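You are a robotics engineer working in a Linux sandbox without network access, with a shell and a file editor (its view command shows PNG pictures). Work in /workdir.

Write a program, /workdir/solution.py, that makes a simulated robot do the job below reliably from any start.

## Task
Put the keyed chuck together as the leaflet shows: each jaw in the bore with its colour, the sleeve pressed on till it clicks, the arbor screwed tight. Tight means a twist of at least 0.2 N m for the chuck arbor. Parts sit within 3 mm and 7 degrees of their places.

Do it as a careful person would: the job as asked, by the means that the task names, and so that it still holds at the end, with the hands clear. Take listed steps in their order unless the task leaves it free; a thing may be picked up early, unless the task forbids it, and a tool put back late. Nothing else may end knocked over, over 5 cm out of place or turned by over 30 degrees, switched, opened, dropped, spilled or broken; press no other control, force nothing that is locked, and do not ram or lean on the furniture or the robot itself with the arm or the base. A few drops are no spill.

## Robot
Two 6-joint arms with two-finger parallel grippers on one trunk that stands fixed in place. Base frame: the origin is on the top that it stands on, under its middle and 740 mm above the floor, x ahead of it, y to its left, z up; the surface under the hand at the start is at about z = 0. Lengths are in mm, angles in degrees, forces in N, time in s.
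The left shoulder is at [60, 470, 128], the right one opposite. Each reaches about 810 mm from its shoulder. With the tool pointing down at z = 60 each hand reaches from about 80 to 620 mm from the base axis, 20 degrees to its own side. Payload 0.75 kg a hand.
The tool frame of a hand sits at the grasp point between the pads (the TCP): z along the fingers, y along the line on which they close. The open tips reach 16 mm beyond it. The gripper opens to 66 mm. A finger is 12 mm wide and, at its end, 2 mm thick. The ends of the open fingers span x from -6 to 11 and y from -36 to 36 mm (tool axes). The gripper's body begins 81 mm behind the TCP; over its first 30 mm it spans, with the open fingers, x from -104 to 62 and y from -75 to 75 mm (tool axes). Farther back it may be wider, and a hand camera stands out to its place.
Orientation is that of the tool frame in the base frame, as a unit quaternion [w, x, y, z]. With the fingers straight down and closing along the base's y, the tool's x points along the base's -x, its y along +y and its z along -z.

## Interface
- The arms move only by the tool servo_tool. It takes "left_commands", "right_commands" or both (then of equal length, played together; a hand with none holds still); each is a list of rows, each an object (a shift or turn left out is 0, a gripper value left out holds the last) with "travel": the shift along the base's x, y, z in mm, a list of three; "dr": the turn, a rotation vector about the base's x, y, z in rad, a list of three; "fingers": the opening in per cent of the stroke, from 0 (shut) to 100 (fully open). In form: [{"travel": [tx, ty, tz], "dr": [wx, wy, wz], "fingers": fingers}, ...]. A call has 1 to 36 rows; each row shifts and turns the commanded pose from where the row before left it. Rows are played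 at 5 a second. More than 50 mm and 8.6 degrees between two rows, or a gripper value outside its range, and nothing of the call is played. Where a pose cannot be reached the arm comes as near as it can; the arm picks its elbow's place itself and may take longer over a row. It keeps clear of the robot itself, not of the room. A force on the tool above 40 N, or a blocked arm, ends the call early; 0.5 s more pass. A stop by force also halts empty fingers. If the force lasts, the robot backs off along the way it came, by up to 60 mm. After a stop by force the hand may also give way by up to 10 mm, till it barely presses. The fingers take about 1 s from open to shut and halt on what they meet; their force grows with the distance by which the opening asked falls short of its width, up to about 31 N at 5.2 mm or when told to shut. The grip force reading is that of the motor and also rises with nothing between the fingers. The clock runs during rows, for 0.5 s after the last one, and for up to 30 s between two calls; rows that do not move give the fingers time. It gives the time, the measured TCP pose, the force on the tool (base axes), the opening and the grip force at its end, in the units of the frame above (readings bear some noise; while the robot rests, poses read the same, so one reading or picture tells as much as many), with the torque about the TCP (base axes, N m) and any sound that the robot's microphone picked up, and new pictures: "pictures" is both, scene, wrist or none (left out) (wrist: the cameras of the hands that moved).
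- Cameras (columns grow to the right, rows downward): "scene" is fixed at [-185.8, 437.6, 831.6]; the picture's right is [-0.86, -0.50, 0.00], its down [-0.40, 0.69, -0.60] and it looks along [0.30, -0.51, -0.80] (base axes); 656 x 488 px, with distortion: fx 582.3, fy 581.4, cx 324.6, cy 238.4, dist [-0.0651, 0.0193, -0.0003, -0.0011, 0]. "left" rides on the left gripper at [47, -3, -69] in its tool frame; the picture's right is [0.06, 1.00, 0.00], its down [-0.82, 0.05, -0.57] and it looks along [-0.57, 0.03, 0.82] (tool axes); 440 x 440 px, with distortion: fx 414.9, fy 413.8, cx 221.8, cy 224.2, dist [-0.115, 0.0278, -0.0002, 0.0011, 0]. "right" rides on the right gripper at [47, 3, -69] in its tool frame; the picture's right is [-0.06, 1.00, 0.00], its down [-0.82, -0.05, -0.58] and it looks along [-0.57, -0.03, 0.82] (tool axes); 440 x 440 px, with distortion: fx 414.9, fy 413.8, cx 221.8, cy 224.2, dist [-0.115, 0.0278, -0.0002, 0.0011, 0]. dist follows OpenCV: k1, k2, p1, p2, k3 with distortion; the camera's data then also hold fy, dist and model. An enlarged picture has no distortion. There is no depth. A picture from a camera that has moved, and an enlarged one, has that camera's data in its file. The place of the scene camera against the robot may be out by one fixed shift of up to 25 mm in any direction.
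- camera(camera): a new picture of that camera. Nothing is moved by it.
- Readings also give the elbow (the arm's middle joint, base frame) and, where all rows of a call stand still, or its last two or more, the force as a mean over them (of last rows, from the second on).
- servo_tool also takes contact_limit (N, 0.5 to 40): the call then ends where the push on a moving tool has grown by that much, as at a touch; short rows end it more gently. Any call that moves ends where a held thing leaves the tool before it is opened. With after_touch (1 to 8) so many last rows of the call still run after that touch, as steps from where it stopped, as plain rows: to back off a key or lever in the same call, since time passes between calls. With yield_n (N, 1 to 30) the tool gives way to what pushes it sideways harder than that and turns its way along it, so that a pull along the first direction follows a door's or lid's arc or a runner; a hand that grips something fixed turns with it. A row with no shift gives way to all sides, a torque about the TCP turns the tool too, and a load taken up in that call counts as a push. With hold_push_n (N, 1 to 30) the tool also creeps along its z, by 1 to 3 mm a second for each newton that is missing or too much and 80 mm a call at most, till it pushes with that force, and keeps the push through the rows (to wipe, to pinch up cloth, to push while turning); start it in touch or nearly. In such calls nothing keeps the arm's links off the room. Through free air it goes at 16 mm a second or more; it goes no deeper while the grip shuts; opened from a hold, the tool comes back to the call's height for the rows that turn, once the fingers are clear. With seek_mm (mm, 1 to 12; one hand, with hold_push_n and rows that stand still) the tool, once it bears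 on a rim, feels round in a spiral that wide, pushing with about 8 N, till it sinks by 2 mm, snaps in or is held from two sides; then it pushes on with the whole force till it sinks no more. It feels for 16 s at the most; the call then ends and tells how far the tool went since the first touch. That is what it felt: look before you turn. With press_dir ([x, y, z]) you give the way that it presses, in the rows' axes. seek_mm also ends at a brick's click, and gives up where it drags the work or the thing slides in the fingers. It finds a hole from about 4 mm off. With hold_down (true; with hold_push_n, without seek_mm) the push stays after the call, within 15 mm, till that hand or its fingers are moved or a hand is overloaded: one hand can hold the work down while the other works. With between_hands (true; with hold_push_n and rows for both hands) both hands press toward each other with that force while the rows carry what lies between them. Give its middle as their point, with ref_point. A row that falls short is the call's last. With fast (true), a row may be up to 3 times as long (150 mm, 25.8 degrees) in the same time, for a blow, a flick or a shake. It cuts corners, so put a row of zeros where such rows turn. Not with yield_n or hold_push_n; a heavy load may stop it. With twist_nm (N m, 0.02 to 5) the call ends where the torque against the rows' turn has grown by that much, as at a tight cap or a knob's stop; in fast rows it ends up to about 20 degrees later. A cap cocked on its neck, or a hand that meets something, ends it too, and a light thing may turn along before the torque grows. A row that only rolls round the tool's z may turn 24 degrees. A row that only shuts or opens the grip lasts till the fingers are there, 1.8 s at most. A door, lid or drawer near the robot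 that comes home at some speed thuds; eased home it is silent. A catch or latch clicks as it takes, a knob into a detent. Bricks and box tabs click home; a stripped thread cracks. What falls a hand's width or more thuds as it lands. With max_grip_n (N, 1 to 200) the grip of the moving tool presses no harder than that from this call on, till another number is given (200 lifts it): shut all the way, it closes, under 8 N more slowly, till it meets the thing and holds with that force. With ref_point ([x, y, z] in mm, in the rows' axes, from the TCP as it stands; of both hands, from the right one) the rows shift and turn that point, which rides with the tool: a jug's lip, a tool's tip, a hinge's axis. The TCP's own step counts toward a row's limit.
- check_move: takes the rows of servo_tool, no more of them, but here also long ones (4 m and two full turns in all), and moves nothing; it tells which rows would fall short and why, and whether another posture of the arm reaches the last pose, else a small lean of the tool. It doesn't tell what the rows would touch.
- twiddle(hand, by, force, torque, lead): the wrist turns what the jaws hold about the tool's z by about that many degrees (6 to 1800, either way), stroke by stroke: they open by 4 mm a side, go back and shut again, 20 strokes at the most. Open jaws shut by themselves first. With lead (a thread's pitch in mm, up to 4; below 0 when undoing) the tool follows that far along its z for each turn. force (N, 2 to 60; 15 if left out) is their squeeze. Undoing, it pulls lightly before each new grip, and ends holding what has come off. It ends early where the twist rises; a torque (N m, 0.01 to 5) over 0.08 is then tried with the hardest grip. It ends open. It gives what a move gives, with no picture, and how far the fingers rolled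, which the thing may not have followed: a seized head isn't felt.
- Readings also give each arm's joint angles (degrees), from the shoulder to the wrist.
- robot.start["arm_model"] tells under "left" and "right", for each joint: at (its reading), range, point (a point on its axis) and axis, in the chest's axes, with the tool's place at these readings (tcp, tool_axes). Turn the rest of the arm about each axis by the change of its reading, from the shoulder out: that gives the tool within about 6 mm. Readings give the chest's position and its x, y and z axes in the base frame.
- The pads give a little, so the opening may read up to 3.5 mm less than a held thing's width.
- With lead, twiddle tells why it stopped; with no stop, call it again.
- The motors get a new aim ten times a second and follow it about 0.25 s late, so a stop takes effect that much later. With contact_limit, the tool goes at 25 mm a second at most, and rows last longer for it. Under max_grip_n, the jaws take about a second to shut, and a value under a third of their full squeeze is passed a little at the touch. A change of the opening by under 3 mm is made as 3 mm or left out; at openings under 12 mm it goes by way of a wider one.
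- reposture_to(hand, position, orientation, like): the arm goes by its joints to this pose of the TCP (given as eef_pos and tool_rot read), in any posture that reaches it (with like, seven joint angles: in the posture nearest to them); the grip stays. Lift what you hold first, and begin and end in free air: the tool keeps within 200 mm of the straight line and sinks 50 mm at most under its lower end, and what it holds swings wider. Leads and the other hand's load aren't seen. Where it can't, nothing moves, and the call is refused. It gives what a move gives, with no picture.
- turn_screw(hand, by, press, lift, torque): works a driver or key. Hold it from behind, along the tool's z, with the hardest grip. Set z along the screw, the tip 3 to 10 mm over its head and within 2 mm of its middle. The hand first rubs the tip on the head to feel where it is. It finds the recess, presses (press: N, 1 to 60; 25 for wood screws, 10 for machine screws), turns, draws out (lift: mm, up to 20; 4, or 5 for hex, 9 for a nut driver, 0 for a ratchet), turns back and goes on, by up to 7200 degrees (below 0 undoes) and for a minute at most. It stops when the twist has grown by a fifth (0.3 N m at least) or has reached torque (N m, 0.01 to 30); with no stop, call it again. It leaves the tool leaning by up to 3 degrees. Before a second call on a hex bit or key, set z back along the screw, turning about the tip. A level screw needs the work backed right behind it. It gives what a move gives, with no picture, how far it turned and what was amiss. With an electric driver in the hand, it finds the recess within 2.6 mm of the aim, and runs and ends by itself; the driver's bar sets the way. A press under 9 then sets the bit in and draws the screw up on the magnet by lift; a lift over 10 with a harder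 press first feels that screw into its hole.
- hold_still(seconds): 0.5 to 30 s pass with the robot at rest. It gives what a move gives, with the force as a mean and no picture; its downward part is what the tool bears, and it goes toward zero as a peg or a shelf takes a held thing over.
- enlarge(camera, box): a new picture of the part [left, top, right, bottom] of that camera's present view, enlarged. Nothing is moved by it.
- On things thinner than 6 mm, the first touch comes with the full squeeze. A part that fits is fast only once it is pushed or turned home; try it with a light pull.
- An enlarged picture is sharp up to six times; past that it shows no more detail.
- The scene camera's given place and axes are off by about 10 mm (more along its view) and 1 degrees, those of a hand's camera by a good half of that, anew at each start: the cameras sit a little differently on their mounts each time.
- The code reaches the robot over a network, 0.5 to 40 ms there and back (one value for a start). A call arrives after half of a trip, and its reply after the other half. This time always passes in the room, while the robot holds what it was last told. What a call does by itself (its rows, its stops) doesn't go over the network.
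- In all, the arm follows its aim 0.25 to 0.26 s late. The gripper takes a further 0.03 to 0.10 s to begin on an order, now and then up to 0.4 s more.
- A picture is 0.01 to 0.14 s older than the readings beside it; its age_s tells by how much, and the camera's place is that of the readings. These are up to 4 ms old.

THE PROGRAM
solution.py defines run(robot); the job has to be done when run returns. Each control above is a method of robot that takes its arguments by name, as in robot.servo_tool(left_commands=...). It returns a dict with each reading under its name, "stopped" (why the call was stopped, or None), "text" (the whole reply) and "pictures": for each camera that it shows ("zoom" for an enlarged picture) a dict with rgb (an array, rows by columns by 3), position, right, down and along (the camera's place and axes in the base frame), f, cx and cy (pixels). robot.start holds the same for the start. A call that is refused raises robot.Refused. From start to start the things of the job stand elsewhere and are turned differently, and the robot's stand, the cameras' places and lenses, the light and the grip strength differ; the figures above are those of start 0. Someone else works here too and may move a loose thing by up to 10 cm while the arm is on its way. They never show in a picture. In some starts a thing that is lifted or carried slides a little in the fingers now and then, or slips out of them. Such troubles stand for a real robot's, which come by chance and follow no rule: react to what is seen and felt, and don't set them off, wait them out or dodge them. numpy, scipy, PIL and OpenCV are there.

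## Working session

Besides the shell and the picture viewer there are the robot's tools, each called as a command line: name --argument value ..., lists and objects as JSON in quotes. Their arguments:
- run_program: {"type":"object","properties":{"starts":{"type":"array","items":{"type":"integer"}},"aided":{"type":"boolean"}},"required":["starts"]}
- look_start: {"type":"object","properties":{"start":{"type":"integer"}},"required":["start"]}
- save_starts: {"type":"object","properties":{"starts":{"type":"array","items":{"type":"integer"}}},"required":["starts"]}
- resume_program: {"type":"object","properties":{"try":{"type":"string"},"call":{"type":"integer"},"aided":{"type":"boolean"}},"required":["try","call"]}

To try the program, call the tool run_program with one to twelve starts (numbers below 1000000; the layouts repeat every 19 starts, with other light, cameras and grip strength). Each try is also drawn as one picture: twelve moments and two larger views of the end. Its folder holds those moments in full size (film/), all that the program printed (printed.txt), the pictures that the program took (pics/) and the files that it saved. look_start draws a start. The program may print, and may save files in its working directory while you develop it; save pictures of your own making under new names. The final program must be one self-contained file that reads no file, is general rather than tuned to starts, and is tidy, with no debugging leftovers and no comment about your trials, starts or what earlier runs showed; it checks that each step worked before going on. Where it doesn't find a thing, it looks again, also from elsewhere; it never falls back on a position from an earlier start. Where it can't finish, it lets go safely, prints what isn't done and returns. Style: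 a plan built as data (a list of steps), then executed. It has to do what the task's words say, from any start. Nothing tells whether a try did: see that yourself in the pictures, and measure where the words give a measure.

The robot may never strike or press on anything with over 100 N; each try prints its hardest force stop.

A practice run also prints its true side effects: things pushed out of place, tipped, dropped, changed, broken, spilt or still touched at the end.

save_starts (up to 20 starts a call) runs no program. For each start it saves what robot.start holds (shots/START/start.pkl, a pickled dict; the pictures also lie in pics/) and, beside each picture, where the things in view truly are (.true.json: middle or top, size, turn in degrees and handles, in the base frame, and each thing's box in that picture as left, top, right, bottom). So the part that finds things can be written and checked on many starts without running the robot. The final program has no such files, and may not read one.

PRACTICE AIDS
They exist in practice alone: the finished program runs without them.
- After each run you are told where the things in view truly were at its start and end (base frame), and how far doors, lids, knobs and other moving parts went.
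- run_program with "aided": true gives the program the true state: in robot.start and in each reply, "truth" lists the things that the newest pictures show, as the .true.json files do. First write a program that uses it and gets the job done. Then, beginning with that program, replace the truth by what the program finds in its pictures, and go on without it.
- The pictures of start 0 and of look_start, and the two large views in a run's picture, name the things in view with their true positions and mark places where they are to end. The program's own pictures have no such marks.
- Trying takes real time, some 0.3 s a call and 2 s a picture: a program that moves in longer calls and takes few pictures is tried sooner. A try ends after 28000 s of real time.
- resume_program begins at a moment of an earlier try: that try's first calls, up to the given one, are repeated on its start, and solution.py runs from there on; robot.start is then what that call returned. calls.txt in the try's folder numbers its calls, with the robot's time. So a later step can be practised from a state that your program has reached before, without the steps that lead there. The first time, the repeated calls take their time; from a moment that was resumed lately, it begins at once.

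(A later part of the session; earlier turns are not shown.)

```bash
cd /workdir && cat geo3.py geo4.py geo5.py geo6.py mont.py; ls start0/pics runs; ls runs/011_start0 | head -30
```

```text
from geo2 import *
from geo1 import load
obs={0:dict(rs=[370.3,311],yd=[310.4,36],ys=[295.7,107],bs=[157.1,274.1],bd=[106.2,285]),
1:dict(rs=[338.6,335.7],ys=[263.3,131.3],bs=[118.9,298]),
2:dict(yd=[397.3,94.8],ys=[380.6,206.8],bd=[79.3,61.6],bs=[175.9,189.7]),
3:dict(rs=[145.6,394.6],bd=[204.3,37.8],bs=[275.3,245.6]),
4:dict(rd=[35.3,65.7],rs=[120,285.2],bd=[385.1,86.6],bs=[330.8,289.9]),
5:dict(rs=[168,353],yd=[384,145.9],ys=[355.3,294],bs=[211.6,220.3])}
obs0={0:dict(rd=[288.7,245.7]),1:dict(yd=[241.4,127.7]),3:dict(rd=[146.3,229.2]),5:dict(bd=[195.6,127.9])}
G=[[load(f'b{i}')['pic'],load(f'b{i}z')['pic']] for i in range(6)]
Tb=T_(Rz(-43),[139,-25,0]);Ts=[np.linalg.inv(T_(*cam(g[0])))@Tb for g in G]
A=dict(r=90,y=210,b=330)
def res(x):
    o=[]
    for i in range(6):
        T=Ts[i]@ex(x[3+6*i:][:6])
        for p,ob in((G[i][1],obs[i]),(G[i][0],obs0.get(i,{}))):
            for k,uv in ob.items():
                r,z=(x[0],16) if k[1]=='d' else x[1:3];a=np.radians(A[k[0]])
                o+=list(proj(p,ap(T,np.array([[r*np.cos(a),r*np.sin(a),z]])))[0]-uv)
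        o+=list(x[3+6*i:][:6]*[5,5,5,.05,.05,.05])
    return np.array(o)
r=least_squares(res,np.r_[42,21,60,np.zeros(36)]);print(r.x[:3],abs(r.fun).max())
Ts=[T@ex(r.x[3+6*i:][:6]) for i,T in enumerate(Ts)]
par=dict(zs=16,Rd=r.x[0],rd=5.75,Rs=r.x[1],zc=r.x[2],sa=2.5,sb=3.25,rc=24.5,rf=27.3,zf=r.x[2]-4,zf2=r.x[2]-8,rp=12,zp=95,rg=7.85,zg=100.5,rh=5.2,rn=7.5,zn=83,rk=25,zk=40)
def model(q,eye,ins=True):
    g=type('o',(),q);E=[]
    c=np.array([[55,50],[-55,50],[-55,-50],[55,-50]])
    for i in range(4):
        E.append(line([*c[i],g.zs],[*c[i-1],g.zs]));E.append(line([*c[i],0],[*c[i-1],0]))
    for a in(90,210,330):
        R=Rz(a);E.append(circle(g.rd,g.zs,16,(R@[g.Rd,0,0])[:2]))
        s=[R@[g.Rs+u*g.sa,v*g.sb,g.zc] for u,v in((1,1),(1,-1),(-1,-1),(-1,1))]
        E+=[line(s[i],s[i-1],4) for i in range(4)]
    E+=[circle(g.rc,g.zc),circle(g.rf,g.zf),circle(g.rf,g.zf2),circle(g.rp,g.zp,40),circle(g.rg,g.zg,30),circle(g.rh,g.zg,30),circle(g.rk,g.zk),circle(g.rn,g.zc,20),sil(g.rp,g.zn,g.rp,g.zp,eye),sil(g.rn,g.zc,g.rp,g.zn,eye),sil(g.rk,g.zs,g.rk,g.zk,eye)]
    I=[lathe_inside([(0,g.zs),(g.rk,g.zs),(g.rk,g.zk),(20,g.zk),(20,g.zf2),(g.rf,g.zf2),(g.rf,g.zf),(g.rc,g.zf),(g.rc,g.zc),(g.rn,g.zc),(g.rp,g.zn),(g.rp,g.zp),(g.rg,g.zp),(g.rg,g.zg),(0,g.zg)]),lambda P:(abs(P[...,0])<54.8)&(abs(P[...,1])<49.8)&(P[...,2]<g.zs-.2)] if ins else None
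    return E,I
if __name__=='__main__':
    par,Ts=calibrate(G,Ts,model,par,['zs','Rd','rd','Rs','zc','sa','sb'],(12,8,5))
    par,Ts=calibrate(G,Ts,model,par,list(par),(12,8,5,3,2))
    sheet([overlay(g[1],T,model,par,1.5) for g,T in zip(G,Ts)],3,'tmp/a.png')
    for g,T in zip(G,Ts):
        Tw=T_(*cam(g[0]))@T; print(Tw[:3,3].round(1),ap(Tw,np.array([[0,0,60.]])).round(1),np.degrees(Rot.from_matrix(Tw[:3,:3]@Rz(43)).as_rotvec()).round(1))
    pickle.dump((par,Ts),open('tmp/body.pkl','wb'))
from geo2 import *
import sys
D='runs/009_start12/'
def load(n): return pickle.load(open(D+n+'.pkl','rb'))
def coarse(g,T,model,par,R=150):
    p=g[-1];eye=np.linalg.inv(T)[:3,3];els,ins=model(par,eye);P=np.vstack([e[0] for e in els]);Dn=np.vstack([e[1] for e in els]);v=visible(P,eye,ins);P,Dn=P[v],Dn[v]
    im=cv2.GaussianBlur(p['rgb'].astype(np.float32),(0,0),1.5);gx=cv2.Sobel(im,-1,1,0);gy=cv2.Sobel(im,-1,0,1)
    Rm=[]
    for b in range(8):
        a=b*np.pi/8;m=np.linalg.norm(gx*np.cos(a)+gy*np.sin(a),axis=2)-np.linalg.norm(-gx*np.sin(a)+gy*np.cos(a),axis=2)
        Rm.append(np.pad(cv2.GaussianBlur(cv2.dilate(np.clip(m/60,0,1).astype(np.float32),np.ones((3,3))),(0,0),1.5),500))
    best=(0,)
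    for s in np.arange(.88,1.13,.02):
        T2=T.copy();T2[:3,3]*=s;uv=proj(p,ap(T2,P));t=proj(p,ap(T2,P+.01*Dn))-uv;b=np.round((np.arctan2(t[:,1],t[:,0])+np.pi/2)/(np.pi/8)).astype(int)%8
        S=sum(Rm[k][500+y-R:500+y+R,500+x-R:500+x+R] for (x,y),k in zip(uv.round().astype(int),b))
        j=np.unravel_index(S.argmax(),S.shape)
        if S.max()>best[0]: best=(S.max(),T2,j)
    _,T,j=best;w=np.array([-(j[0]-R),(j[1]-R),0])/p['f'];return ex(np.r_[w*.5,np.cross(w*.5,T[:3,3])])@T
def sleeve(q,eye,ins=True):
    g=type('o',(),q)
    return [circle(g.r,g.z1),circle(g.rt,39),circle(g.rh,39,40),circle(g.rh2,g.zh,30),circle(g.r,g.zk,60),circle(g.rb,g.zb,60),sil(27.5,6,27.5,33,eye)],[lathe_inside([(24,0),(g.r-.3,0),(g.r-.3,g.z1),(g.rt,39),(g.rh,39),(g.rh2,g.zh),(24,g.zh)])] if ins else None
def ring(q,eye,ins=True):
    g=type('o',(),q)
    return [circle(16,g.z1),circle(16,g.z0),circle(g.rt,5),circle(g.rc,5,40),circle(g.ri,g.zi,40),circle(g.rp,g.zp,30)],[lathe_inside([(0,-3),(16,0),(16,g.z1),(g.rt,5),(g.rc,5),(g.ri,g.zi),(g.ri,0),(g.rp,0),(g.rp,g.zp),(0,g.zp)])] if ins else None
def arbor(q,eye,ins=True):
    g=type('o',(),q)
    return [circle(g.rh,g.z1),circle(g.rh,g.z2),circle(g.re,66,30),circle(g.rs,g.z3,30),circle(g.r0,0,30),circle(g.rs,g.z2,20),sil(g.rt,1,g.rt,g.z1,eye),sil(g.rh,g.z1,g.rh,g.z2,eye),sil(g.rs,g.z2,g.rs,g.z3,eye,20)],[lathe_inside([(0,0),(g.r0,0),(g.rt,1),(g.rt,g.z1),(g.rh,g.z1),(g.rh,g.z2),(g.rs,g.z2),(g.rs,g.z3),(g.re,66),(0,66)])] if ins else None
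def half(q,eye,ins=True):
    g=type('o',(),q);pr=[(g.rb,0),(24.5,0),(24.5,g.z1),(g.ro,g.h),(g.rt,g.h)]
    E=[circle(r,z,40,a0=-g.a,a1=g.a) for r,z in pr]
    for s in(1,-1):
        c=[Rz(s*g.a)@[r,0,z] for r,z in pr];E+=[line(c[i],c[i-1],5) for i in range(5)]
    if not ins: return E,None
    f=lathe_inside(pr);return E,[lambda P:f(P)&(P[...,0]>.8)]
def jaw(q,eye,ins=True):
    g=type('o',(),q)
    return [circle(g.rt,54,30),circle(4.5,g.z1,30),circle(4.5,g.zc,30),circle(g.rh,22,30),sil(4.5,g.zc,4.5,g.z1,eye),sil(g.r2,22,g.r2,g.zc,eye),circle(g.rh,22,30,(55,0)),circle(g.rh,22,30,(-55,0)),circle(g.rt,54,30,(55,0)),circle(g.rt,54,30,(-55,0))],[lathe_inside([(0,0),(4.5,0),(4.5,g.z1),(g.rt,54),(0,54)])] if ins else None
def Ry(a): return Rot.from_euler('y',a,degrees=True).as_matrix()
def Rx(a): return Rot.from_euler('x',a,degrees=True).as_matrix()
J={'sleeve':(sleeve,6,T_(np.eye(3),[175,-118,9]),dict(r=27.3,z1=38,rt=26.3,rh=12.6,rh2=12.6,zh=35,zk=33,rb=27.3,zb=4)),
'ring':(ring,6,T_(np.eye(3),[116,-224,17]),dict(z1=4.3,z0=.7,rt=15.3,rc=9.3,ri=8.3,zi=4,rp=6.3,zp=5)),
'arbor':(arbor,3,T_(Rz(-7)@Rx(-86),[216,-288,14])@T_(t=[0,0,-33]),dict(rh=12.5,z1=12,z2=28,re=5,rs=6,z3=65,r0=4,rt=4.8)),
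'half':(half,3,T_(Rz(-23),[98,167,9])@T_(t=[-12.5,0,0]),dict(rb=20,z1=9,ro=23.7,h=10,rt=22.5,a=89)),
'jaw':(jaw,4,T_(Rz(-83),[217,198,9]),dict(rt=4,z1=53.5,zc=39,rh=5,r2=4.3))}
out=[]
for k in sys.argv[1:]:
    m,n,Tw,par=J[k];G=[[load(f'{k}{i}z')['pic']] for i in range(n)]
    Ts=[coarse(g,np.linalg.inv(T_(*cam(g[0])))@Tw,m,par) for g in G]
    if k=='arbor':
        pts=[[(163,152),(300,168),None],[(176,87),(300,160),(412,233)],[(183,115),None,(280,338)]]
        pts=[{0:(163,150),12:(212,153),28:(297,166)},{0:(172,88),12:(222,113),28:(297,160),66:(416,232)},{0:(185,118),12:(222,182),66:(277,335)}]
        Ts=[]
        for g,pp in zip(G,pts):
            T=np.linalg.inv(T_(*cam(g[0])))@Tw
            r=least_squares(lambda x:np.r_[(proj(g[0],ap(T@ex(x),np.array([[0,0,z] for z in pp],float)))-list(pp.values())).ravel(),x*[60,60,60,.5,.5,.5]],np.zeros(6));Ts.append(T@ex(r.x))
    _,Ts=calibrate(G,Ts,m,par,[],(12,8,5))
    par,Ts=calibrate(G,Ts,m,par,list(par),(5,4,3,2))
    out+=[overlay(G[i][0],Ts[i],m,par,1.0) for i in (0,n//2,n-1)]
sheet(out,4,'tmp/a.png')
from geo2 import *
def Rq(q): return Rot.from_quat([q[1],q[2],q[3],q[0]]).as_matrix()
def lines(q,w):
    xa,xb,ka,kb,ky,ko,t0=q;o=[]
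    for s in(1,-1):
        y=w/2
        o+=[line([xa,s*y,16],[xb,s*y,16],10),line([xa,s*y,16],[xa-ka*50,s*(y+ky*50),-34],30),line([xb,s*(y+t0),16],[xb+kb*30,s*(y+t0+ko*30),-14],30),line([xb,s*y,16],[xb,s*(y+t0),16],2)]
    return np.vstack([e[0] for e in o]),np.vstack([e[1] for e in o])
def mount(h):
    s=1 if h=='right' else -1
    return T_(Rot.from_matrix(np.array([[-.0592*s,.9982,0.0],[-.8194,-.0486*s,-.5712],[-.5702,-.0338*s,.8208]]).T).as_matrix(),[47,3*s,-69])
if __name__=='__main__':
    Ms={'left':[],'right':[]}
    for s in range(19):
        d=pickle.load(open(f'shots/{s}/start.pkl','rb'))
        for h in Ms: Ms[h].append(np.linalg.inv(T_(Rq(d[h+'_tool_rot']),d[h+'_eef_pos']))@T_(*cam(d['pictures'][h])))
    for h in Ms: print(np.mean(Ms[h],0)[:3].round(4),np.std(Ms[h],0)[:3].max(0).round(4))
    P=[pickle.load(open(f'runs/009_start12/{n}.pkl','rb'))['pic'] for n in('f66','f33','f0')];W=[66,33,0]
    M0=np.mean(Ms['right'],0)
    pts=[([81,139],[390,120],[384,165]),([156,135],[313,123],[311,168]),([232,128],[232,128],None)]
    def r0(x):
        o=[]
        for p,w,pp in zip(P,W,pts):
            T=np.linalg.inv(T_(t=x[:3])@M0)
            for X,uv in zip(([x[3],-w/2,16],[x[3],w/2,16],[-x[3],w/2,16]),pp):
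                if uv: o+=list(proj(p,ap(T,np.array([X])))[0]-uv)
        return np.array(o)
    r=least_squares(r0,[0,0,0,6]);print(r.x,r.fun.round(1))
    x=np.r_[r.x[:3],0,0,0,r.x[3],.2,.3,.02,.35,1.]
    def get(x): return np.linalg.inv(T_(t=x[:3])@M0@ex(np.r_[x[3:6],0,0,0])),np.r_[-x[6],x[6:]]
    for rng in(25,15,10,6,4,3,2):
        T,q=get(x);obs=[]
        for p,w in zip(P,W):
            X,Dn=lines(q,w);uv=proj(p,ap(T,X));t=proj(p,ap(T,X+.01*Dn))-uv;t/=np.linalg.norm(t,axis=1,keepdims=True);n=np.c_[-t[:,1],t[:,0]]
            d,g=search(p,uv,n,rng,.15);g&=(uv>4).all(1)&(uv<436).all(1);obs.append((g,(uv+d[:,None]*n)[g],n[g]))
        def res(x):
            T,q=get(x);return np.concatenate([((proj(p,ap(T,lines(q,w)[0][g]))-uv)*n).sum(1) for p,w,(g,uv,n) in zip(P,W,obs)]+[x[3:6]*100])
        x=least_squares(res,x,loss='cauchy',f_scale=rng/4,x_scale='jac').x
    print(x.round(3));T,q=get(x)
    sheet([overlay(p,T,lambda a,b,w=w:([lines(q,w)],[]),None,1.4) for p,w in zip(P,W)],3,'tmp/a.png')
from geo3 import *
par,Ts=pickle.load(open('tmp/body.pkl','rb'))
par.update(Rb=14.5,ba=5,bb=4.9)
def m2(q,eye,ins=True):
    E,I=model(q,eye,ins)
    for a in(90,210,330):
        P,D=circle(1,0,30);P=P*[q['ba'],q['bb'],0]+[q['Rb'],0,q['zc']];E.append((P@Rz(a).T,D@Rz(a).T))
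    return E,I
par,Ts=calibrate(G,Ts,m2,par,['Rb','ba','bb'],(5,3,2))
import sys,glob
from PIL import Image
out,cols=sys.argv[1],int(sys.argv[2]); fs=sys.argv[3:]
ims=[Image.open(f).convert('RGB') for f in fs]
w=max(i.width for i in ims);h=max(i.height for i in ims)
W=Image.new('RGB',(w*cols,h*((len(ims)+cols-1)//cols)))
for i,m in enumerate(ims): W.paste(m,((i%cols)*w,(i//cols)*h))
W.save(out)
runs:
002_start1
003_start17
004_start17
005_start17
006_start17
007_start0
007_start3
008_start17
009_start12
010_start17
011_start0
011_start12

start0/pics:
000_left.json
000_left.png
000_right.json
000_right.png
000_scene.json
000_scene.png
calls.txt
film
film.png
left_b00.pkl
left_b00.png
left_b01.pkl
left_b01.png
left_b02.pkl
left_b02.png
left_b03.pkl
left_b03.png
left_b04.pkl
left_b04.png
left_b04r0.pkl
left_b04r0.png
left_b04r1.pkl
left_b04r1.png
left_b04r2.pkl
left_b04r2.png
left_b05.pkl
left_b05.png
left_b06.pkl
left_b06.png
left_b07.pkl
left_b07.png
left_b08.pkl
left_b08.png
left_b09.pkl
left_b09.png
left_b09r0.pkl
```

View /workdir/start0/pics/000_scene.png

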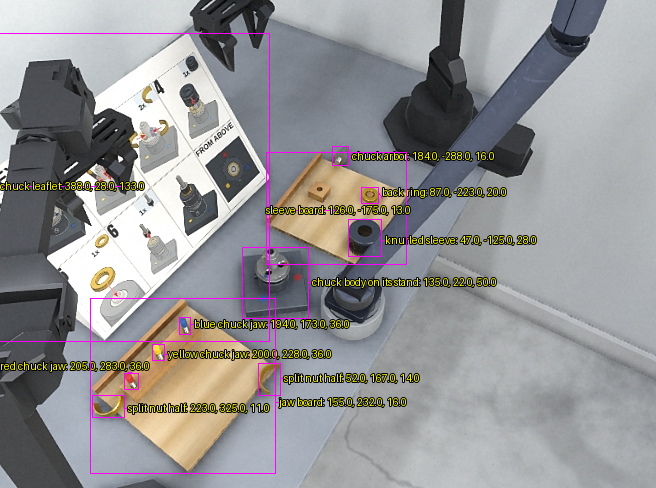

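```bash
cd /workdir && ls runs/008_start17 | head -60; python mont.py tmp/a.png 3 runs/011_start0/{left,right}_s{0,1,2}.png; python mont.py tmp/b.png 4 runs/011_start12/left_b0{0,1,2,3,4,5}.png runs/011_start12/right_b0{0,1,2,3,4,5}.png
```

```text
b0.pkl
b0.png
b0z.pkl
b0z.png
b1.pkl
b1.png
b1z.pkl
b1z.png
b2.pkl
b2.png
b2z.pkl
b2z.png
b3.pkl
b3.png
b3z.pkl
b3z.png
b4.pkl
b4.png
b4z.pkl
b4z.png
b5.pkl
b5.png
b5z.pkl
b5z.png
calls.txt
film
film.png
l0.pkl
l0.png
l0z0.pkl
l0z0.png
l0z1.pkl
l0z1.png
l1.pkl
l1.png
l1z0.pkl
l1z0.png
l1z1.pkl
l1z1.png
l2.pkl
l2.png
l2z0.pkl
l2z0.png
l2z1.pkl
l2z1.png
out.txt
pics
printed.txt
solution.py
```

View /workdir/tmp/a.png

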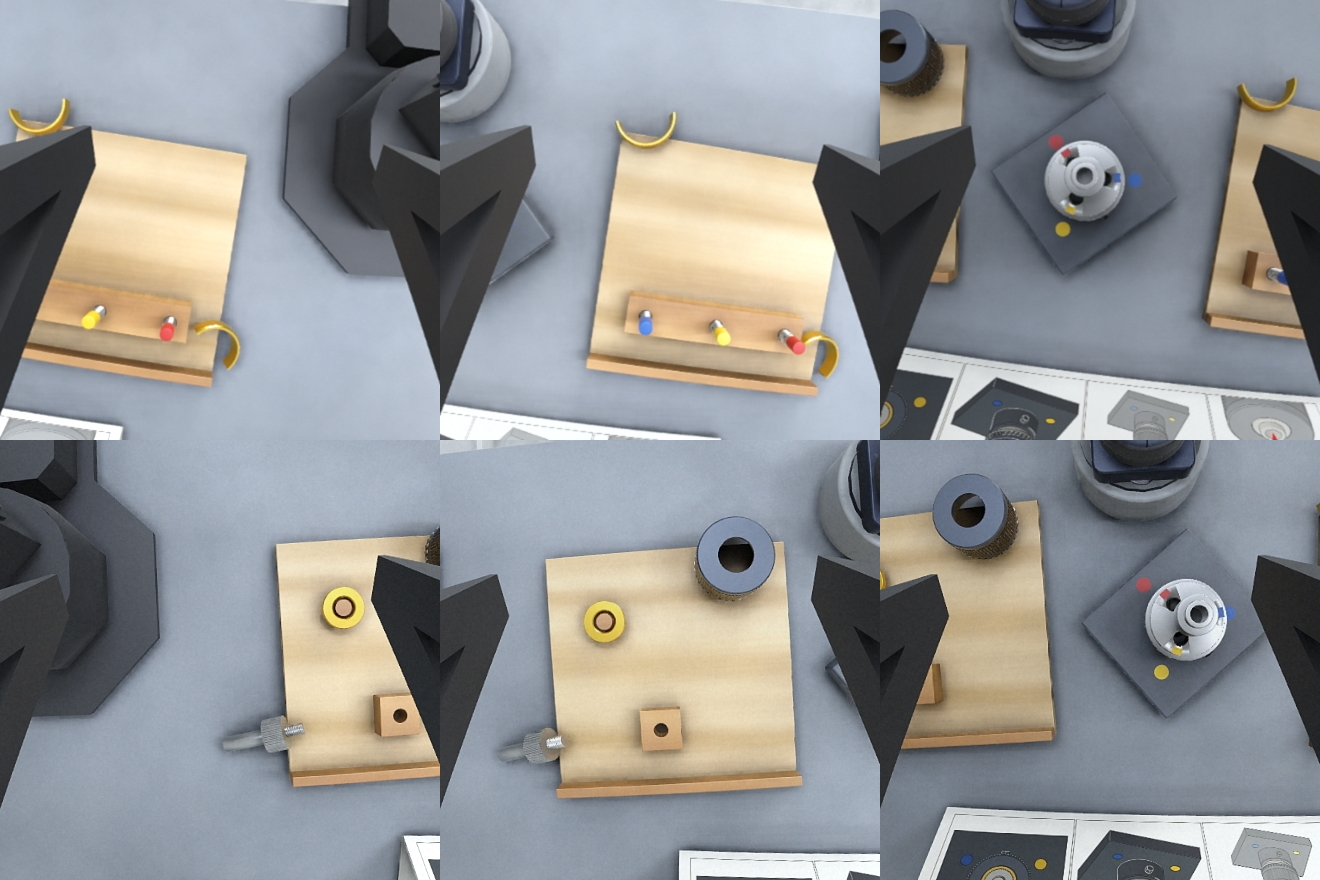

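View /workdir/tmp/b.png

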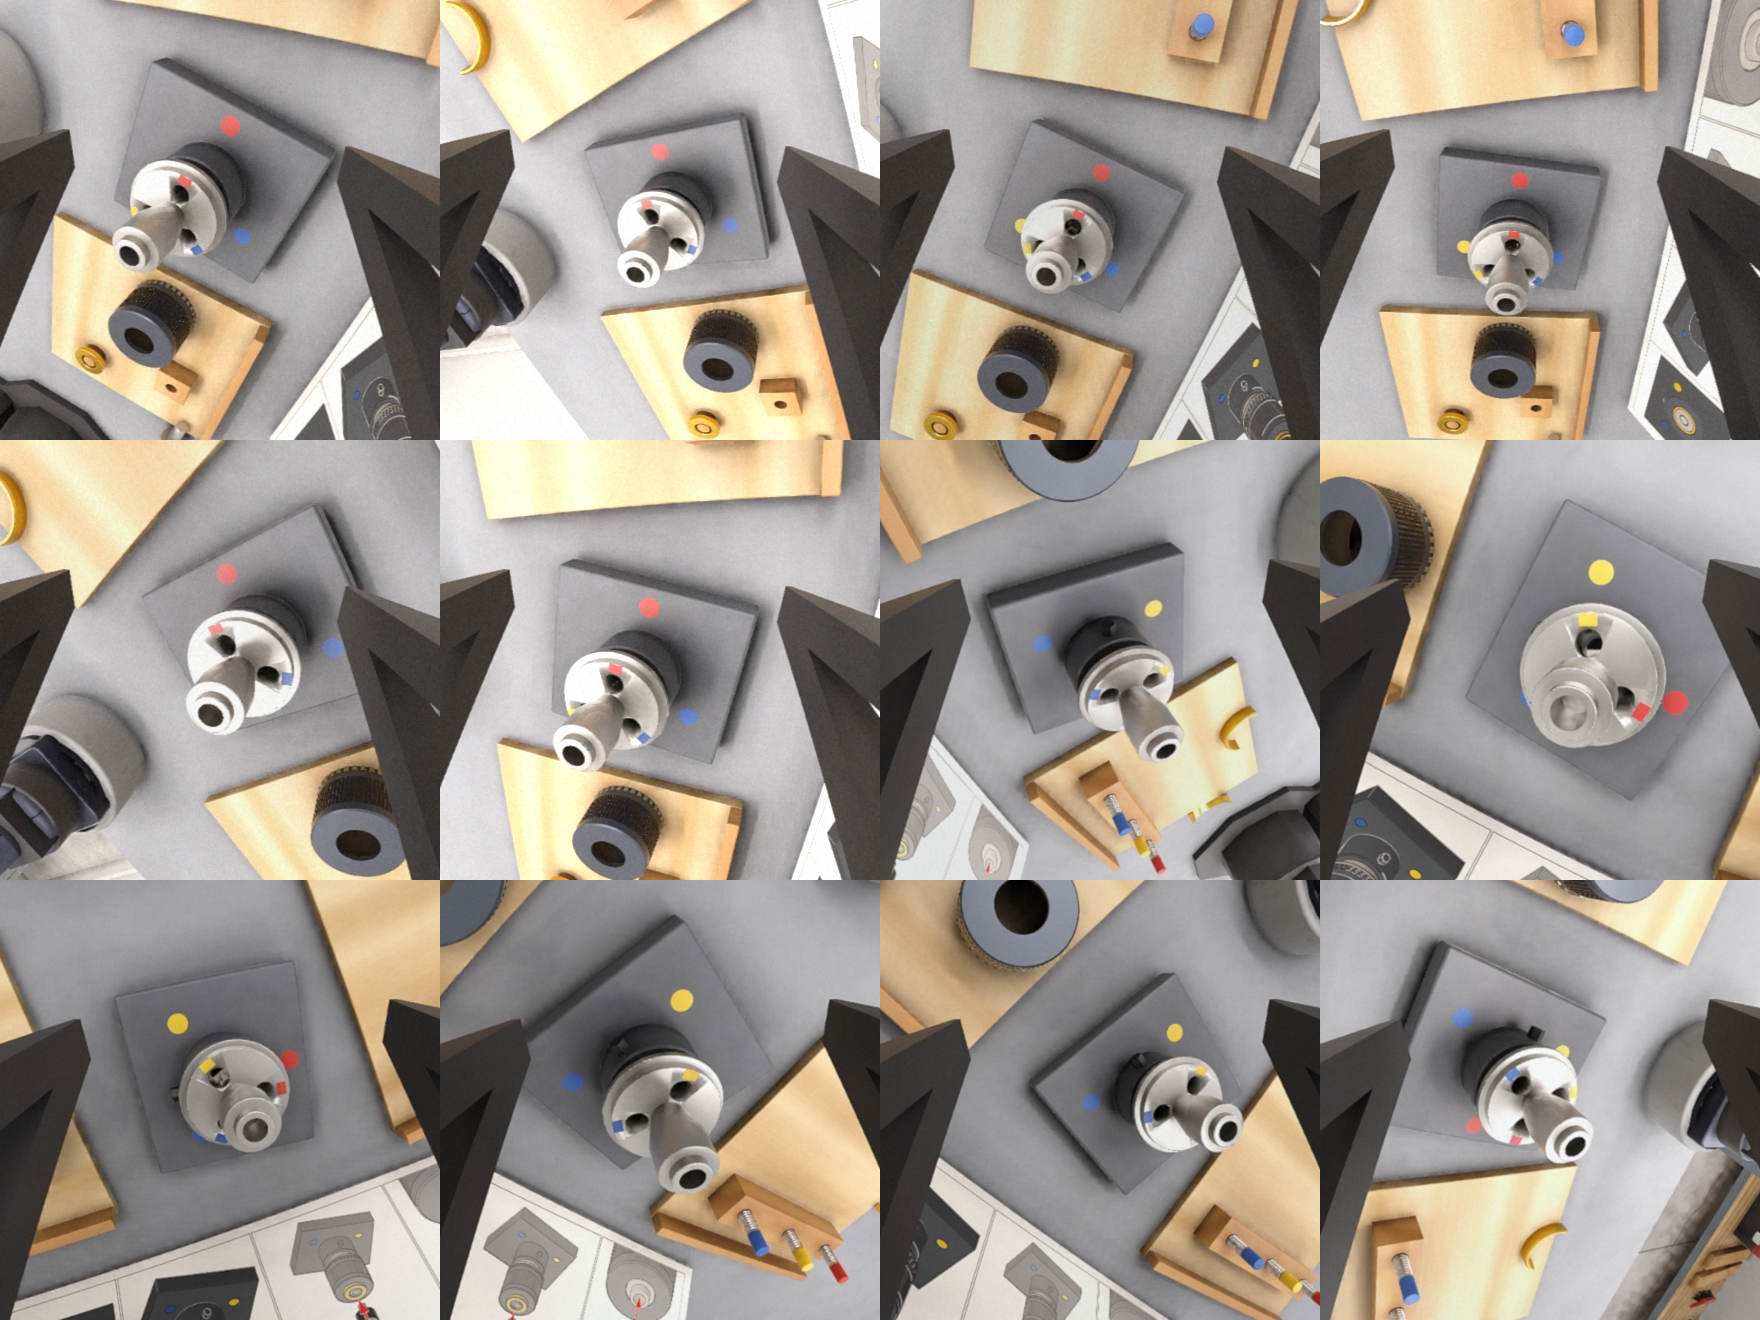

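```bash
cd /workdir && python mont.py tmp/a.png 3 runs/008_start17/l{0,1,2}z{0,1}.png
```

```text
(no output)
```

View /workdir/tmp/a.png

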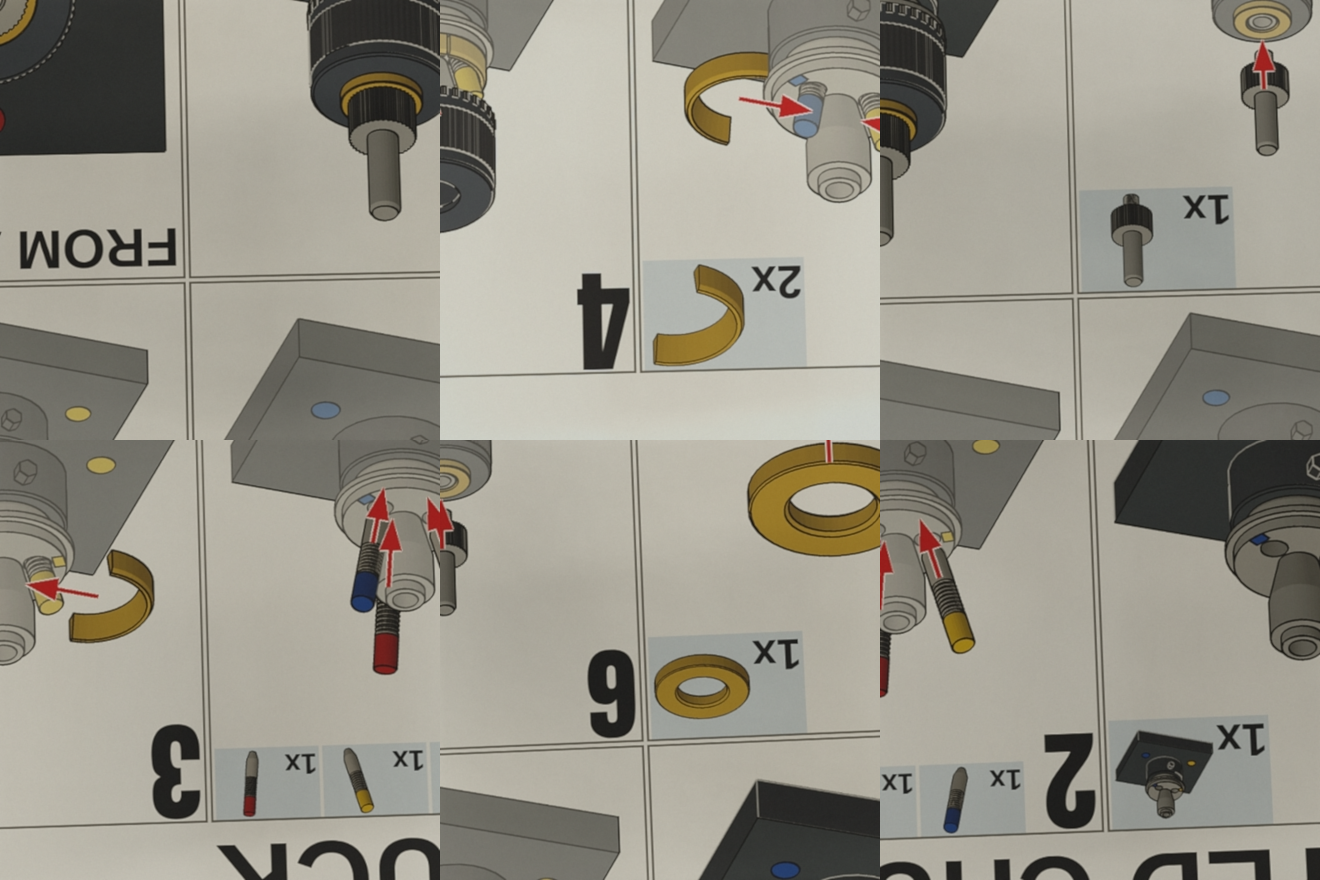

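run_program --starts '[1,2,3,4,5,6,7,8,9,10]' --aided true

```text
start 1: the program ran to its end; ended at 45 s after 34 calls; force stops 0; side effects: none; picture: runs/012_start1/film.png
truly, at the start (base frame, mm): chuck body on its stand middle [128.0, 9.0, 50.0], turned 64.0 degrees; red chuck jaw middle [205.0, 335.0, 36.0], turned -81.0 degrees; yellow chuck jaw middle [214.0, 281.0, 36.0], turned -81.0 degrees; blue chuck jaw middle [222.0, 226.0, 36.0], turned -81.0 degrees; split nut half middle [80.0, 243.0, 12.0], turned -108.0 degrees; split nut half middle [172.0, 225.0, 14.0], turned -96.0 degrees; back ring middle [89.0, -253.0, 20.0], turned -78.0 degrees; knurled sleeve middle [157.0, -119.0, 28.0], turned -142.0 degrees; chuck arbor middle [126.0, -314.0, 13.0], turned -12.0 degrees; chuck leaflet middle [412.0, 15.0, 133.0], turned -88.0 degrees; sleeve board middle [119.0, -198.0, 13.0], turned -78.0 degrees; jaw board middle [169.0, 274.0, 16.0], turned -81.0 degrees
truly, at the end (base frame, mm): chuck body on its stand middle [128.0, 9.0, 50.0], turned 64.0 degrees; red chuck jaw middle [205.0, 335.0, 36.0], turned -81.0 degrees; yellow chuck jaw middle [214.0, 281.0, 36.0], turned -81.0 degrees; blue chuck jaw middle [222.0, 226.0, 36.0], turned -81.0 degrees; split nut half middle [80.0, 243.0, 12.0], turned -108.0 degrees; split nut half middle [172.0, 225.0, 14.0], turned -96.0 degrees; back ring middle [89.0, -253.0, 20.0], turned -78.0 degrees; knurled sleeve middle [157.0, -119.0, 28.0], turned -142.0 degrees; chuck arbor middle [126.0, -314.0, 13.0], turned -12.0 degrees; jaw board middle [169.0, 274.0, 16.0], turned -81.0 degrees; sleeve board middle [119.0, -198.0, 13.0], turned -78.0 degrees; chuck leaflet middle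 [412.0, 15.0, 133.0], turned -88.0 degrees

start 2: the program ran to its end; ended at 42 s after 34 calls; force stops 0; side effects: none; picture: runs/012_start2/film.png
truly, at the start (base frame, mm): chuck body on its stand middle [194.0, 22.0, 50.0], turned 153.0 degrees; red chuck jaw middle [186.0, 313.0, 36.0], turned -74.0 degrees; yellow chuck jaw middle [202.0, 260.0, 36.0], turned -74.0 degrees; blue chuck jaw middle [217.0, 207.0, 36.0], turned -74.0 degrees; split nut half middle [60.0, 306.0, 14.0], turned 83.0 degrees; split nut half middle [138.0, 164.0, 14.0], turned 107.0 degrees; back ring middle [137.0, -263.0, 20.0], turned -81.0 degrees; knurled sleeve middle [179.0, -155.0, 28.0], turned 9.0 degrees; chuck arbor middle [2.0, -210.0, 13.0], turned 121.0 degrees; chuck leaflet middle [406.0, -45.0, 133.0], turned -86.0 degrees; sleeve board middle [170.0, -209.0, 13.0], turned -81.0 degrees; jaw board middle [159.0, 248.0, 16.0], turned -74.0 degrees
truly, at the end (base frame, mm): chuck body on its stand middle [194.0, 22.0, 50.0], turned 153.0 degrees; yellow chuck jaw middle [202.0, 260.0, 36.0], turned -74.0 degrees; blue chuck jaw middle [217.0, 207.0, 36.0], turned -74.0 degrees; split nut half middle [60.0, 306.0, 14.0], turned 83.0 degrees; split nut half middle [138.0, 164.0, 14.0], turned 107.0 degrees; back ring middle [137.0, -263.0, 20.0], turned -81.0 degrees; knurled sleeve middle [179.0, -155.0, 28.0], turned 9.0 degrees; chuck arbor middle [2.0, -210.0, 13.0], turned 121.0 degrees; jaw board middle [159.0, 248.0, 16.0], turned -74.0 degrees; sleeve board middle [170.0, -209.0, 13.0], turned -81.0 degrees; chuck leaflet middle [406.0, -45.0, 133.0], turned -86.0 degrees

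start 3: the program ran to its end; ended at 40 s after 34 calls; force stops 0; side effects: none; picture: runs/012_start3/film.png
truly, at the start (base frame, mm): chuck body on its stand middle [129.0, 21.0, 50.0], turned 116.0 degrees; red chuck jaw middle [169.0, 286.0, 36.0], turned -106.0 degrees; yellow chuck jaw middle [154.0, 233.0, 36.0], turned -106.0 degrees; blue chuck jaw middle [139.0, 180.0, 36.0], turned -106.0 degrees; split nut half middle [38.0, 264.0, 14.0], turned -25.0 degrees; split nut half middle [99.0, 194.0, 14.0], turned -30.0 degrees; back ring middle [77.0, -243.0, 20.0], turned -102.0 degrees; knurled sleeve middle [69.0, -167.0, 28.0], turned 163.0 degrees; chuck arbor middle [74.0, -325.0, 12.0], turned -131.0 degrees; chuck leaflet middle [367.0, 51.0, 133.0], turned -95.0 degrees; sleeve board middle [126.0, -204.0, 13.0], turned -102.0 degrees; jaw board middle [111.0, 246.0, 16.0], turned -106.0 degrees
truly, at the end (base frame, mm): chuck body on its stand middle [129.0, 21.0, 50.0], turned 116.0 degrees; red chuck jaw middle [169.0, 286.0, 36.0], turned -106.0 degrees; yellow chuck jaw middle [154.0, 233.0, 36.0], turned -106.0 degrees; blue chuck jaw middle [139.0, 180.0, 36.0], turned -106.0 degrees; split nut half middle [38.0, 264.0, 14.0], turned -25.0 degrees; split nut half middle [99.0, 194.0, 14.0], turned -30.0 degrees; back ring middle [77.0, -243.0, 20.0], turned -102.0 degrees; knurled sleeve middle [69.0, -167.0, 28.0], turned 163.0 degrees; chuck arbor middle [74.0, -325.0, 12.0], turned -131.0 degrees; jaw board middle [111.0, 246.0, 16.0], turned -106.0 degrees; sleeve board middle [126.0, -204.0, 13.0], turned -102.0 degrees; chuck leaflet middle [367.0, 51.0, 133.0], turned -95.0 degrees

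start 4: the program ran to its end; ended at 44 s after 34 calls; force stops 0; side effects: none; picture: runs/012_start4/film.png
truly, at the start (base frame, mm): chuck body on its stand middle [160.0, 9.0, 50.0], turned 68.0 degrees; red chuck jaw middle [212.0, 291.0, 36.0], turned -85.0 degrees; yellow chuck jaw middle [217.0, 236.0, 36.0], turned -85.0 degrees; blue chuck jaw middle [222.0, 182.0, 36.0], turned -85.0 degrees; split nut half middle [164.0, 212.0, 14.0], turned -177.0 degrees; split nut half middle [106.0, 147.0, 14.0], turned -112.0 degrees; back ring middle [37.0, -238.0, 20.0], turned -97.0 degrees; knurled sleeve middle [133.0, -141.0, 28.0], turned -87.0 degrees; chuck arbor middle [55.0, -311.0, 14.0], turned -103.0 degrees; chuck leaflet middle [415.0, 40.0, 133.0], turned -94.0 degrees; jaw board middle [172.0, 232.0, 16.0], turned -85.0 degrees; sleeve board middle [83.0, -195.0, 13.0], turned -97.0 degrees
truly, at the end (base frame, mm): chuck body on its stand middle [209.0, -26.0, 50.0], turned 68.0 degrees; red chuck jaw middle [212.0, 291.0, 36.0], turned -85.0 degrees; yellow chuck jaw middle [217.0, 236.0, 36.0], turned -85.0 degrees; blue chuck jaw middle [222.0, 182.0, 36.0], turned -85.0 degrees; split nut half middle [164.0, 212.0, 14.0], turned -177.0 degrees; split nut half middle [106.0, 147.0, 14.0], turned -112.0 degrees; back ring middle [37.0, -238.0, 20.0], turned -97.0 degrees; knurled sleeve middle [133.0, -141.0, 28.0], turned -87.0 degrees; chuck arbor middle [55.0, -311.0, 14.0], turned -103.0 degrees; jaw board middle [172.0, 232.0, 16.0], turned -85.0 degrees; sleeve board middle [83.0, -195.0, 13.0], turned -97.0 degrees; chuck leaflet middle [415.0, 40.0, 133.0], turned -94.0 degrees

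start 5: the program ran to its end; ended at 45 s after 34 calls; force stops 0; side effects: none; picture: runs/012_start5/film.png
truly, at the start (base frame, mm): chuck body on its stand middle [179.0, 36.0, 50.0], turned -169.0 degrees; red chuck jaw middle [163.0, 293.0, 36.0], turned -80.0 degrees; yellow chuck jaw middle [173.0, 238.0, 36.0], turned -80.0 degrees; blue chuck jaw middle [183.0, 184.0, 36.0], turned -80.0 degrees; split nut half middle [100.0, 214.0, 14.0], turned -124.0 degrees; split nut half middle [173.0, 138.0, 13.0], turned 66.0 degrees; back ring middle [106.0, -245.0, 20.0], turned -70.0 degrees; knurled sleeve middle [139.0, -112.0, 28.0], turned -44.0 degrees; chuck arbor middle [210.0, -178.0, 39.0], turned 103.0 degrees; chuck leaflet middle [405.0, -8.0, 133.0], turned -79.0 degrees; sleeve board middle [127.0, -186.0, 13.0], turned -70.0 degrees; jaw board middle [129.0, 230.0, 16.0], turned -80.0 degrees
truly, at the end (base frame, mm): chuck body on its stand middle [179.0, 36.0, 50.0], turned -169.0 degrees; red chuck jaw middle [163.0, 293.0, 36.0], turned -80.0 degrees; yellow chuck jaw middle [173.0, 238.0, 36.0], turned -80.0 degrees; blue chuck jaw middle [183.0, 184.0, 36.0], turned -80.0 degrees; split nut half middle [100.0, 214.0, 14.0], turned -124.0 degrees; split nut half middle [173.0, 138.0, 13.0], turned 66.0 degrees; back ring middle [106.0, -245.0, 20.0], turned -70.0 degrees; knurled sleeve middle [139.0, -112.0, 28.0], turned -44.0 degrees; chuck arbor middle [210.0, -178.0, 39.0], turned 103.0 degrees; jaw board middle [129.0, 230.0, 16.0], turned -80.0 degrees; sleeve board middle [127.0, -186.0, 13.0], turned -70.0 degrees; chuck leaflet middle [405.0, -8.0, 133.0], turned -79.0 degrees

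start 6: the program ran to its end; ended at 42 s after 34 calls; force stops 0; side effects: none; picture: runs/012_start6/film.png
truly, at the start (base frame, mm): chuck body on its stand middle [132.0, 1.0, 50.0], turned -102.0 degrees; red chuck jaw middle [191.0, 301.0, 36.0], turned -81.0 degrees; yellow chuck jaw middle [199.0, 247.0, 36.0], turned -81.0 degrees; blue chuck jaw middle [208.0, 192.0, 36.0], turned -81.0 degrees; split nut half middle [136.0, 134.0, 12.0], turned 169.0 degrees; split nut half middle [140.0, 333.0, 14.0], turned -74.0 degrees; knurled sleeve middle [44.0, -151.0, 26.0], turned -137.0 degrees; chuck arbor middle [44.0, -303.0, 14.0], turned -123.0 degrees; chuck leaflet middle [409.0, -48.0, 133.0], turned -84.0 degrees; sleeve board middle [136.0, -218.0, 13.0], turned -104.0 degrees; jaw board middle [155.0, 240.0, 16.0], turned -81.0 degrees
truly, at the end (base frame, mm): chuck body on its stand middle [132.0, 1.0, 50.0], turned -102.0 degrees; red chuck jaw middle [191.0, 301.0, 36.0], turned -81.0 degrees; yellow chuck jaw middle [199.0, 247.0, 36.0], turned -81.0 degrees; blue chuck jaw middle [208.0, 192.0, 36.0], turned -81.0 degrees; split nut half middle [136.0, 134.0, 12.0], turned 169.0 degrees; split nut half middle [140.0, 333.0, 14.0], turned -74.0 degrees; back ring middle [86.0, -255.0, 20.0], turned -104.0 degrees; knurled sleeve middle [44.0, -151.0, 26.0], turned -137.0 degrees; chuck arbor middle [44.0, -303.0, 14.0], turned -123.0 degrees; jaw board middle [155.0, 240.0, 16.0], turned -81.0 degrees; sleeve board middle [136.0, -218.0, 13.0], turned -104.0 degrees; chuck leaflet middle [409.0, -48.0, 133.0], turned -84.0 degrees

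start 7: the program ran to its end; ended at 42 s after 34 calls; force stops 0; side effects: none; picture: runs/012_start7/film.png
truly, at the start (base frame, mm): chuck body on its stand middle [130.0, 24.0, 50.0], turned 117.0 degrees; red chuck jaw middle [137.0, 316.0, 36.0], turned -62.0 degrees; yellow chuck jaw middle [163.0, 267.0, 36.0], turned -62.0 degrees; blue chuck jaw middle [188.0, 218.0, 36.0], turned -62.0 degrees; split nut half middle [131.0, 149.0, 13.0], turned -5.0 degrees; split nut half middle [83.0, 190.0, 14.0], turned 117.0 degrees; back ring middle [95.0, -231.0, 20.0], turned -81.0 degrees; knurled sleeve middle [160.0, -126.0, 28.0], turned 6.0 degrees; chuck arbor middle [10.0, -201.0, 12.0], turned 176.0 degrees; chuck leaflet middle [403.0, 36.0, 133.0], turned -97.0 degrees; sleeve board middle [127.0, -177.0, 13.0], turned -81.0 degrees; jaw board middle [123.0, 246.0, 16.0], turned -62.0 degrees
truly, at the end (base frame, mm): chuck body on its stand middle [130.0, 24.0, 50.0], turned 117.0 degrees; red chuck jaw middle [137.0, 316.0, 36.0], turned -62.0 degrees; yellow chuck jaw middle [163.0, 267.0, 36.0], turned -62.0 degrees; blue chuck jaw middle [188.0, 218.0, 36.0], turned -62.0 degrees; split nut half middle [131.0, 149.0, 13.0], turned -5.0 degrees; split nut half middle [83.0, 190.0, 14.0], turned 117.0 degrees; back ring middle [95.0, -231.0, 20.0], turned -81.0 degrees; knurled sleeve middle [160.0, -126.0, 28.0], turned 6.0 degrees; chuck arbor middle [10.0, -201.0, 12.0], turned 176.0 degrees; jaw board middle [123.0, 246.0, 16.0], turned -62.0 degrees; sleeve board middle [127.0, -177.0, 13.0], turned -81.0 degrees; chuck leaflet middle [403.0, 36.0, 133.0], turned -97.0 degrees

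start 8: the program ran to its end; ended at 41 s after 34 calls; force stops 0; side effects: none; picture: runs/012_start8/film.png
truly, at the start (base frame, mm): chuck body on its stand middle [147.0, 44.0, 50.0], turned -147.0 degrees; red chuck jaw middle [211.0, 294.0, 36.0], turned -92.0 degrees; yellow chuck jaw middle [210.0, 239.0, 36.0], turned -92.0 degrees; blue chuck jaw middle [208.0, 184.0, 36.0], turned -92.0 degrees; split nut half middle [77.0, 292.0, 14.0], turned 22.0 degrees; split nut half middle [159.0, 288.0, 14.0], turned -108.0 degrees; back ring middle [100.0, -249.0, 20.0], turned -94.0 degrees; knurled sleeve middle [178.0, -148.0, 28.0], turned 154.0 degrees; chuck arbor middle [42.0, -318.0, 13.0], turned 30.0 degrees; chuck leaflet middle [408.0, -48.0, 133.0], turned -82.0 degrees; jaw board middle [165.0, 240.0, 16.0], turned -92.0 degrees; sleeve board middle [143.0, -203.0, 13.0], turned -94.0 degrees
truly, at the end (base frame, mm): chuck body on its stand middle [147.0, 44.0, 50.0], turned -147.0 degrees; red chuck jaw middle [211.0, 294.0, 36.0], turned -92.0 degrees; yellow chuck jaw middle [210.0, 239.0, 36.0], turned -92.0 degrees; blue chuck jaw middle [208.0, 184.0, 36.0], turned -92.0 degrees; split nut half middle [77.0, 292.0, 14.0], turned 22.0 degrees; split nut half middle [159.0, 288.0, 14.0], turned -108.0 degrees; back ring middle [100.0, -249.0, 20.0], turned -94.0 degrees; knurled sleeve middle [178.0, -148.0, 28.0], turned 154.0 degrees; chuck arbor middle [42.0, -318.0, 13.0], turned 30.0 degrees; jaw board middle [165.0, 240.0, 16.0], turned -92.0 degrees; sleeve board middle [143.0, -203.0, 13.0], turned -94.0 degrees; chuck leaflet middle [408.0, -48.0, 133.0], turned -82.0 degrees

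start 9: the program ran to its end; ended at 43 s after 34 calls; force stops 0; side effects: none; picture: runs/012_start9/film.png
truly, at the start (base frame, mm): chuck body on its stand middle [172.0, 23.0, 50.0], turned -62.0 degrees; red chuck jaw middle [184.0, 296.0, 36.0], turned -95.0 degrees; yellow chuck jaw middle [180.0, 241.0, 36.0], turned -95.0 degrees; blue chuck jaw middle [175.0, 186.0, 36.0], turned -95.0 degrees; split nut half middle [35.0, 244.0, 12.0], turned 160.0 degrees; split nut half middle [132.0, 204.0, 14.0], turned 0.0 degrees; back ring middle [124.0, -229.0, 20.0], turned -100.0 degrees; knurled sleeve middle [176.0, -110.0, 28.0], turned 84.0 degrees; chuck arbor middle [6.0, -202.0, 13.0], turned 50.0 degrees; chuck leaflet middle [404.0, 92.0, 133.0], turned -93.0 degrees; sleeve board middle [171.0, -189.0, 13.0], turned -100.0 degrees; jaw board middle [135.0, 245.0, 16.0], turned -95.0 degrees
truly, at the end (base frame, mm): chuck body on its stand middle [172.0, 23.0, 50.0], turned -62.0 degrees; red chuck jaw middle [184.0, 296.0, 36.0], turned -95.0 degrees; yellow chuck jaw middle [180.0, 241.0, 36.0], turned -95.0 degrees; blue chuck jaw middle [175.0, 186.0, 36.0], turned -95.0 degrees; split nut half middle [35.0, 244.0, 12.0], turned 160.0 degrees; split nut half middle [132.0, 204.0, 14.0], turned 0.0 degrees; back ring middle [124.0, -229.0, 20.0], turned -100.0 degrees; knurled sleeve middle [176.0, -110.0, 28.0], turned 84.0 degrees; chuck arbor middle [6.0, -202.0, 13.0], turned 50.0 degrees; jaw board middle [135.0, 245.0, 16.0], turned -95.0 degrees; sleeve board middle [171.0, -189.0, 13.0], turned -100.0 degrees; chuck leaflet middle [404.0, 92.0, 133.0], turned -93.0 degrees

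start 10: the program ran to its end; ended at 42 s after 34 calls; force stops 0; side effects: none; picture: runs/012_start10/film.png
truly, at the start (base frame, mm): chuck body on its stand middle [188.0, -25.0, 50.0], turned 165.0 degrees; red chuck jaw middle [202.0, 210.0, 36.0], turned -99.0 degrees; yellow chuck jaw middle [194.0, 155.0, 36.0], turned -99.0 degrees; blue chuck jaw middle [186.0, 101.0, 36.0], turned -99.0 degrees; split nut half middle [139.0, 288.0, 5.0], turned -106.0 degrees; split nut half middle [29.0, 113.0, 12.0], turned -130.0 degrees; back ring middle [82.0, -294.0, 20.0], turned -87.0 degrees; knurled sleeve middle [163.0, -152.0, 28.0], turned 57.0 degrees; chuck arbor middle [147.0, -334.0, 22.0], turned -72.0 degrees; chuck leaflet middle [411.0, 50.0, 133.0], turned -84.0 degrees; sleeve board middle [120.0, -244.0, 13.0], turned -87.0 degrees; jaw board middle [149.0, 162.0, 16.0], turned -99.0 degrees
truly, at the end (base frame, mm): chuck body on its stand middle [188.0, -25.0, 50.0], turned 165.0 degrees; red chuck jaw middle [202.0, 210.0, 36.0], turned -99.0 degrees; yellow chuck jaw middle [194.0, 155.0, 36.0], turned -99.0 degrees; blue chuck jaw middle [186.0, 101.0, 36.0], turned -99.0 degrees; split nut half middle [139.0, 288.0, 5.0], turned -106.0 degrees; split nut half middle [29.0, 113.0, 12.0], turned -130.0 degrees; back ring middle [82.0, -294.0, 20.0], turned -87.0 degrees; knurled sleeve middle [163.0, -152.0, 28.0], turned 57.0 degrees; chuck arbor middle [147.0, -334.0, 22.0], turned -72.0 degrees; sleeve board middle [120.0, -244.0, 13.0], turned -87.0 degrees; jaw board middle [149.0, 162.0, 16.0], turned -99.0 degrees; chuck leaflet middle [411.0, 50.0, 133.0], turned -84.0 degrees
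```

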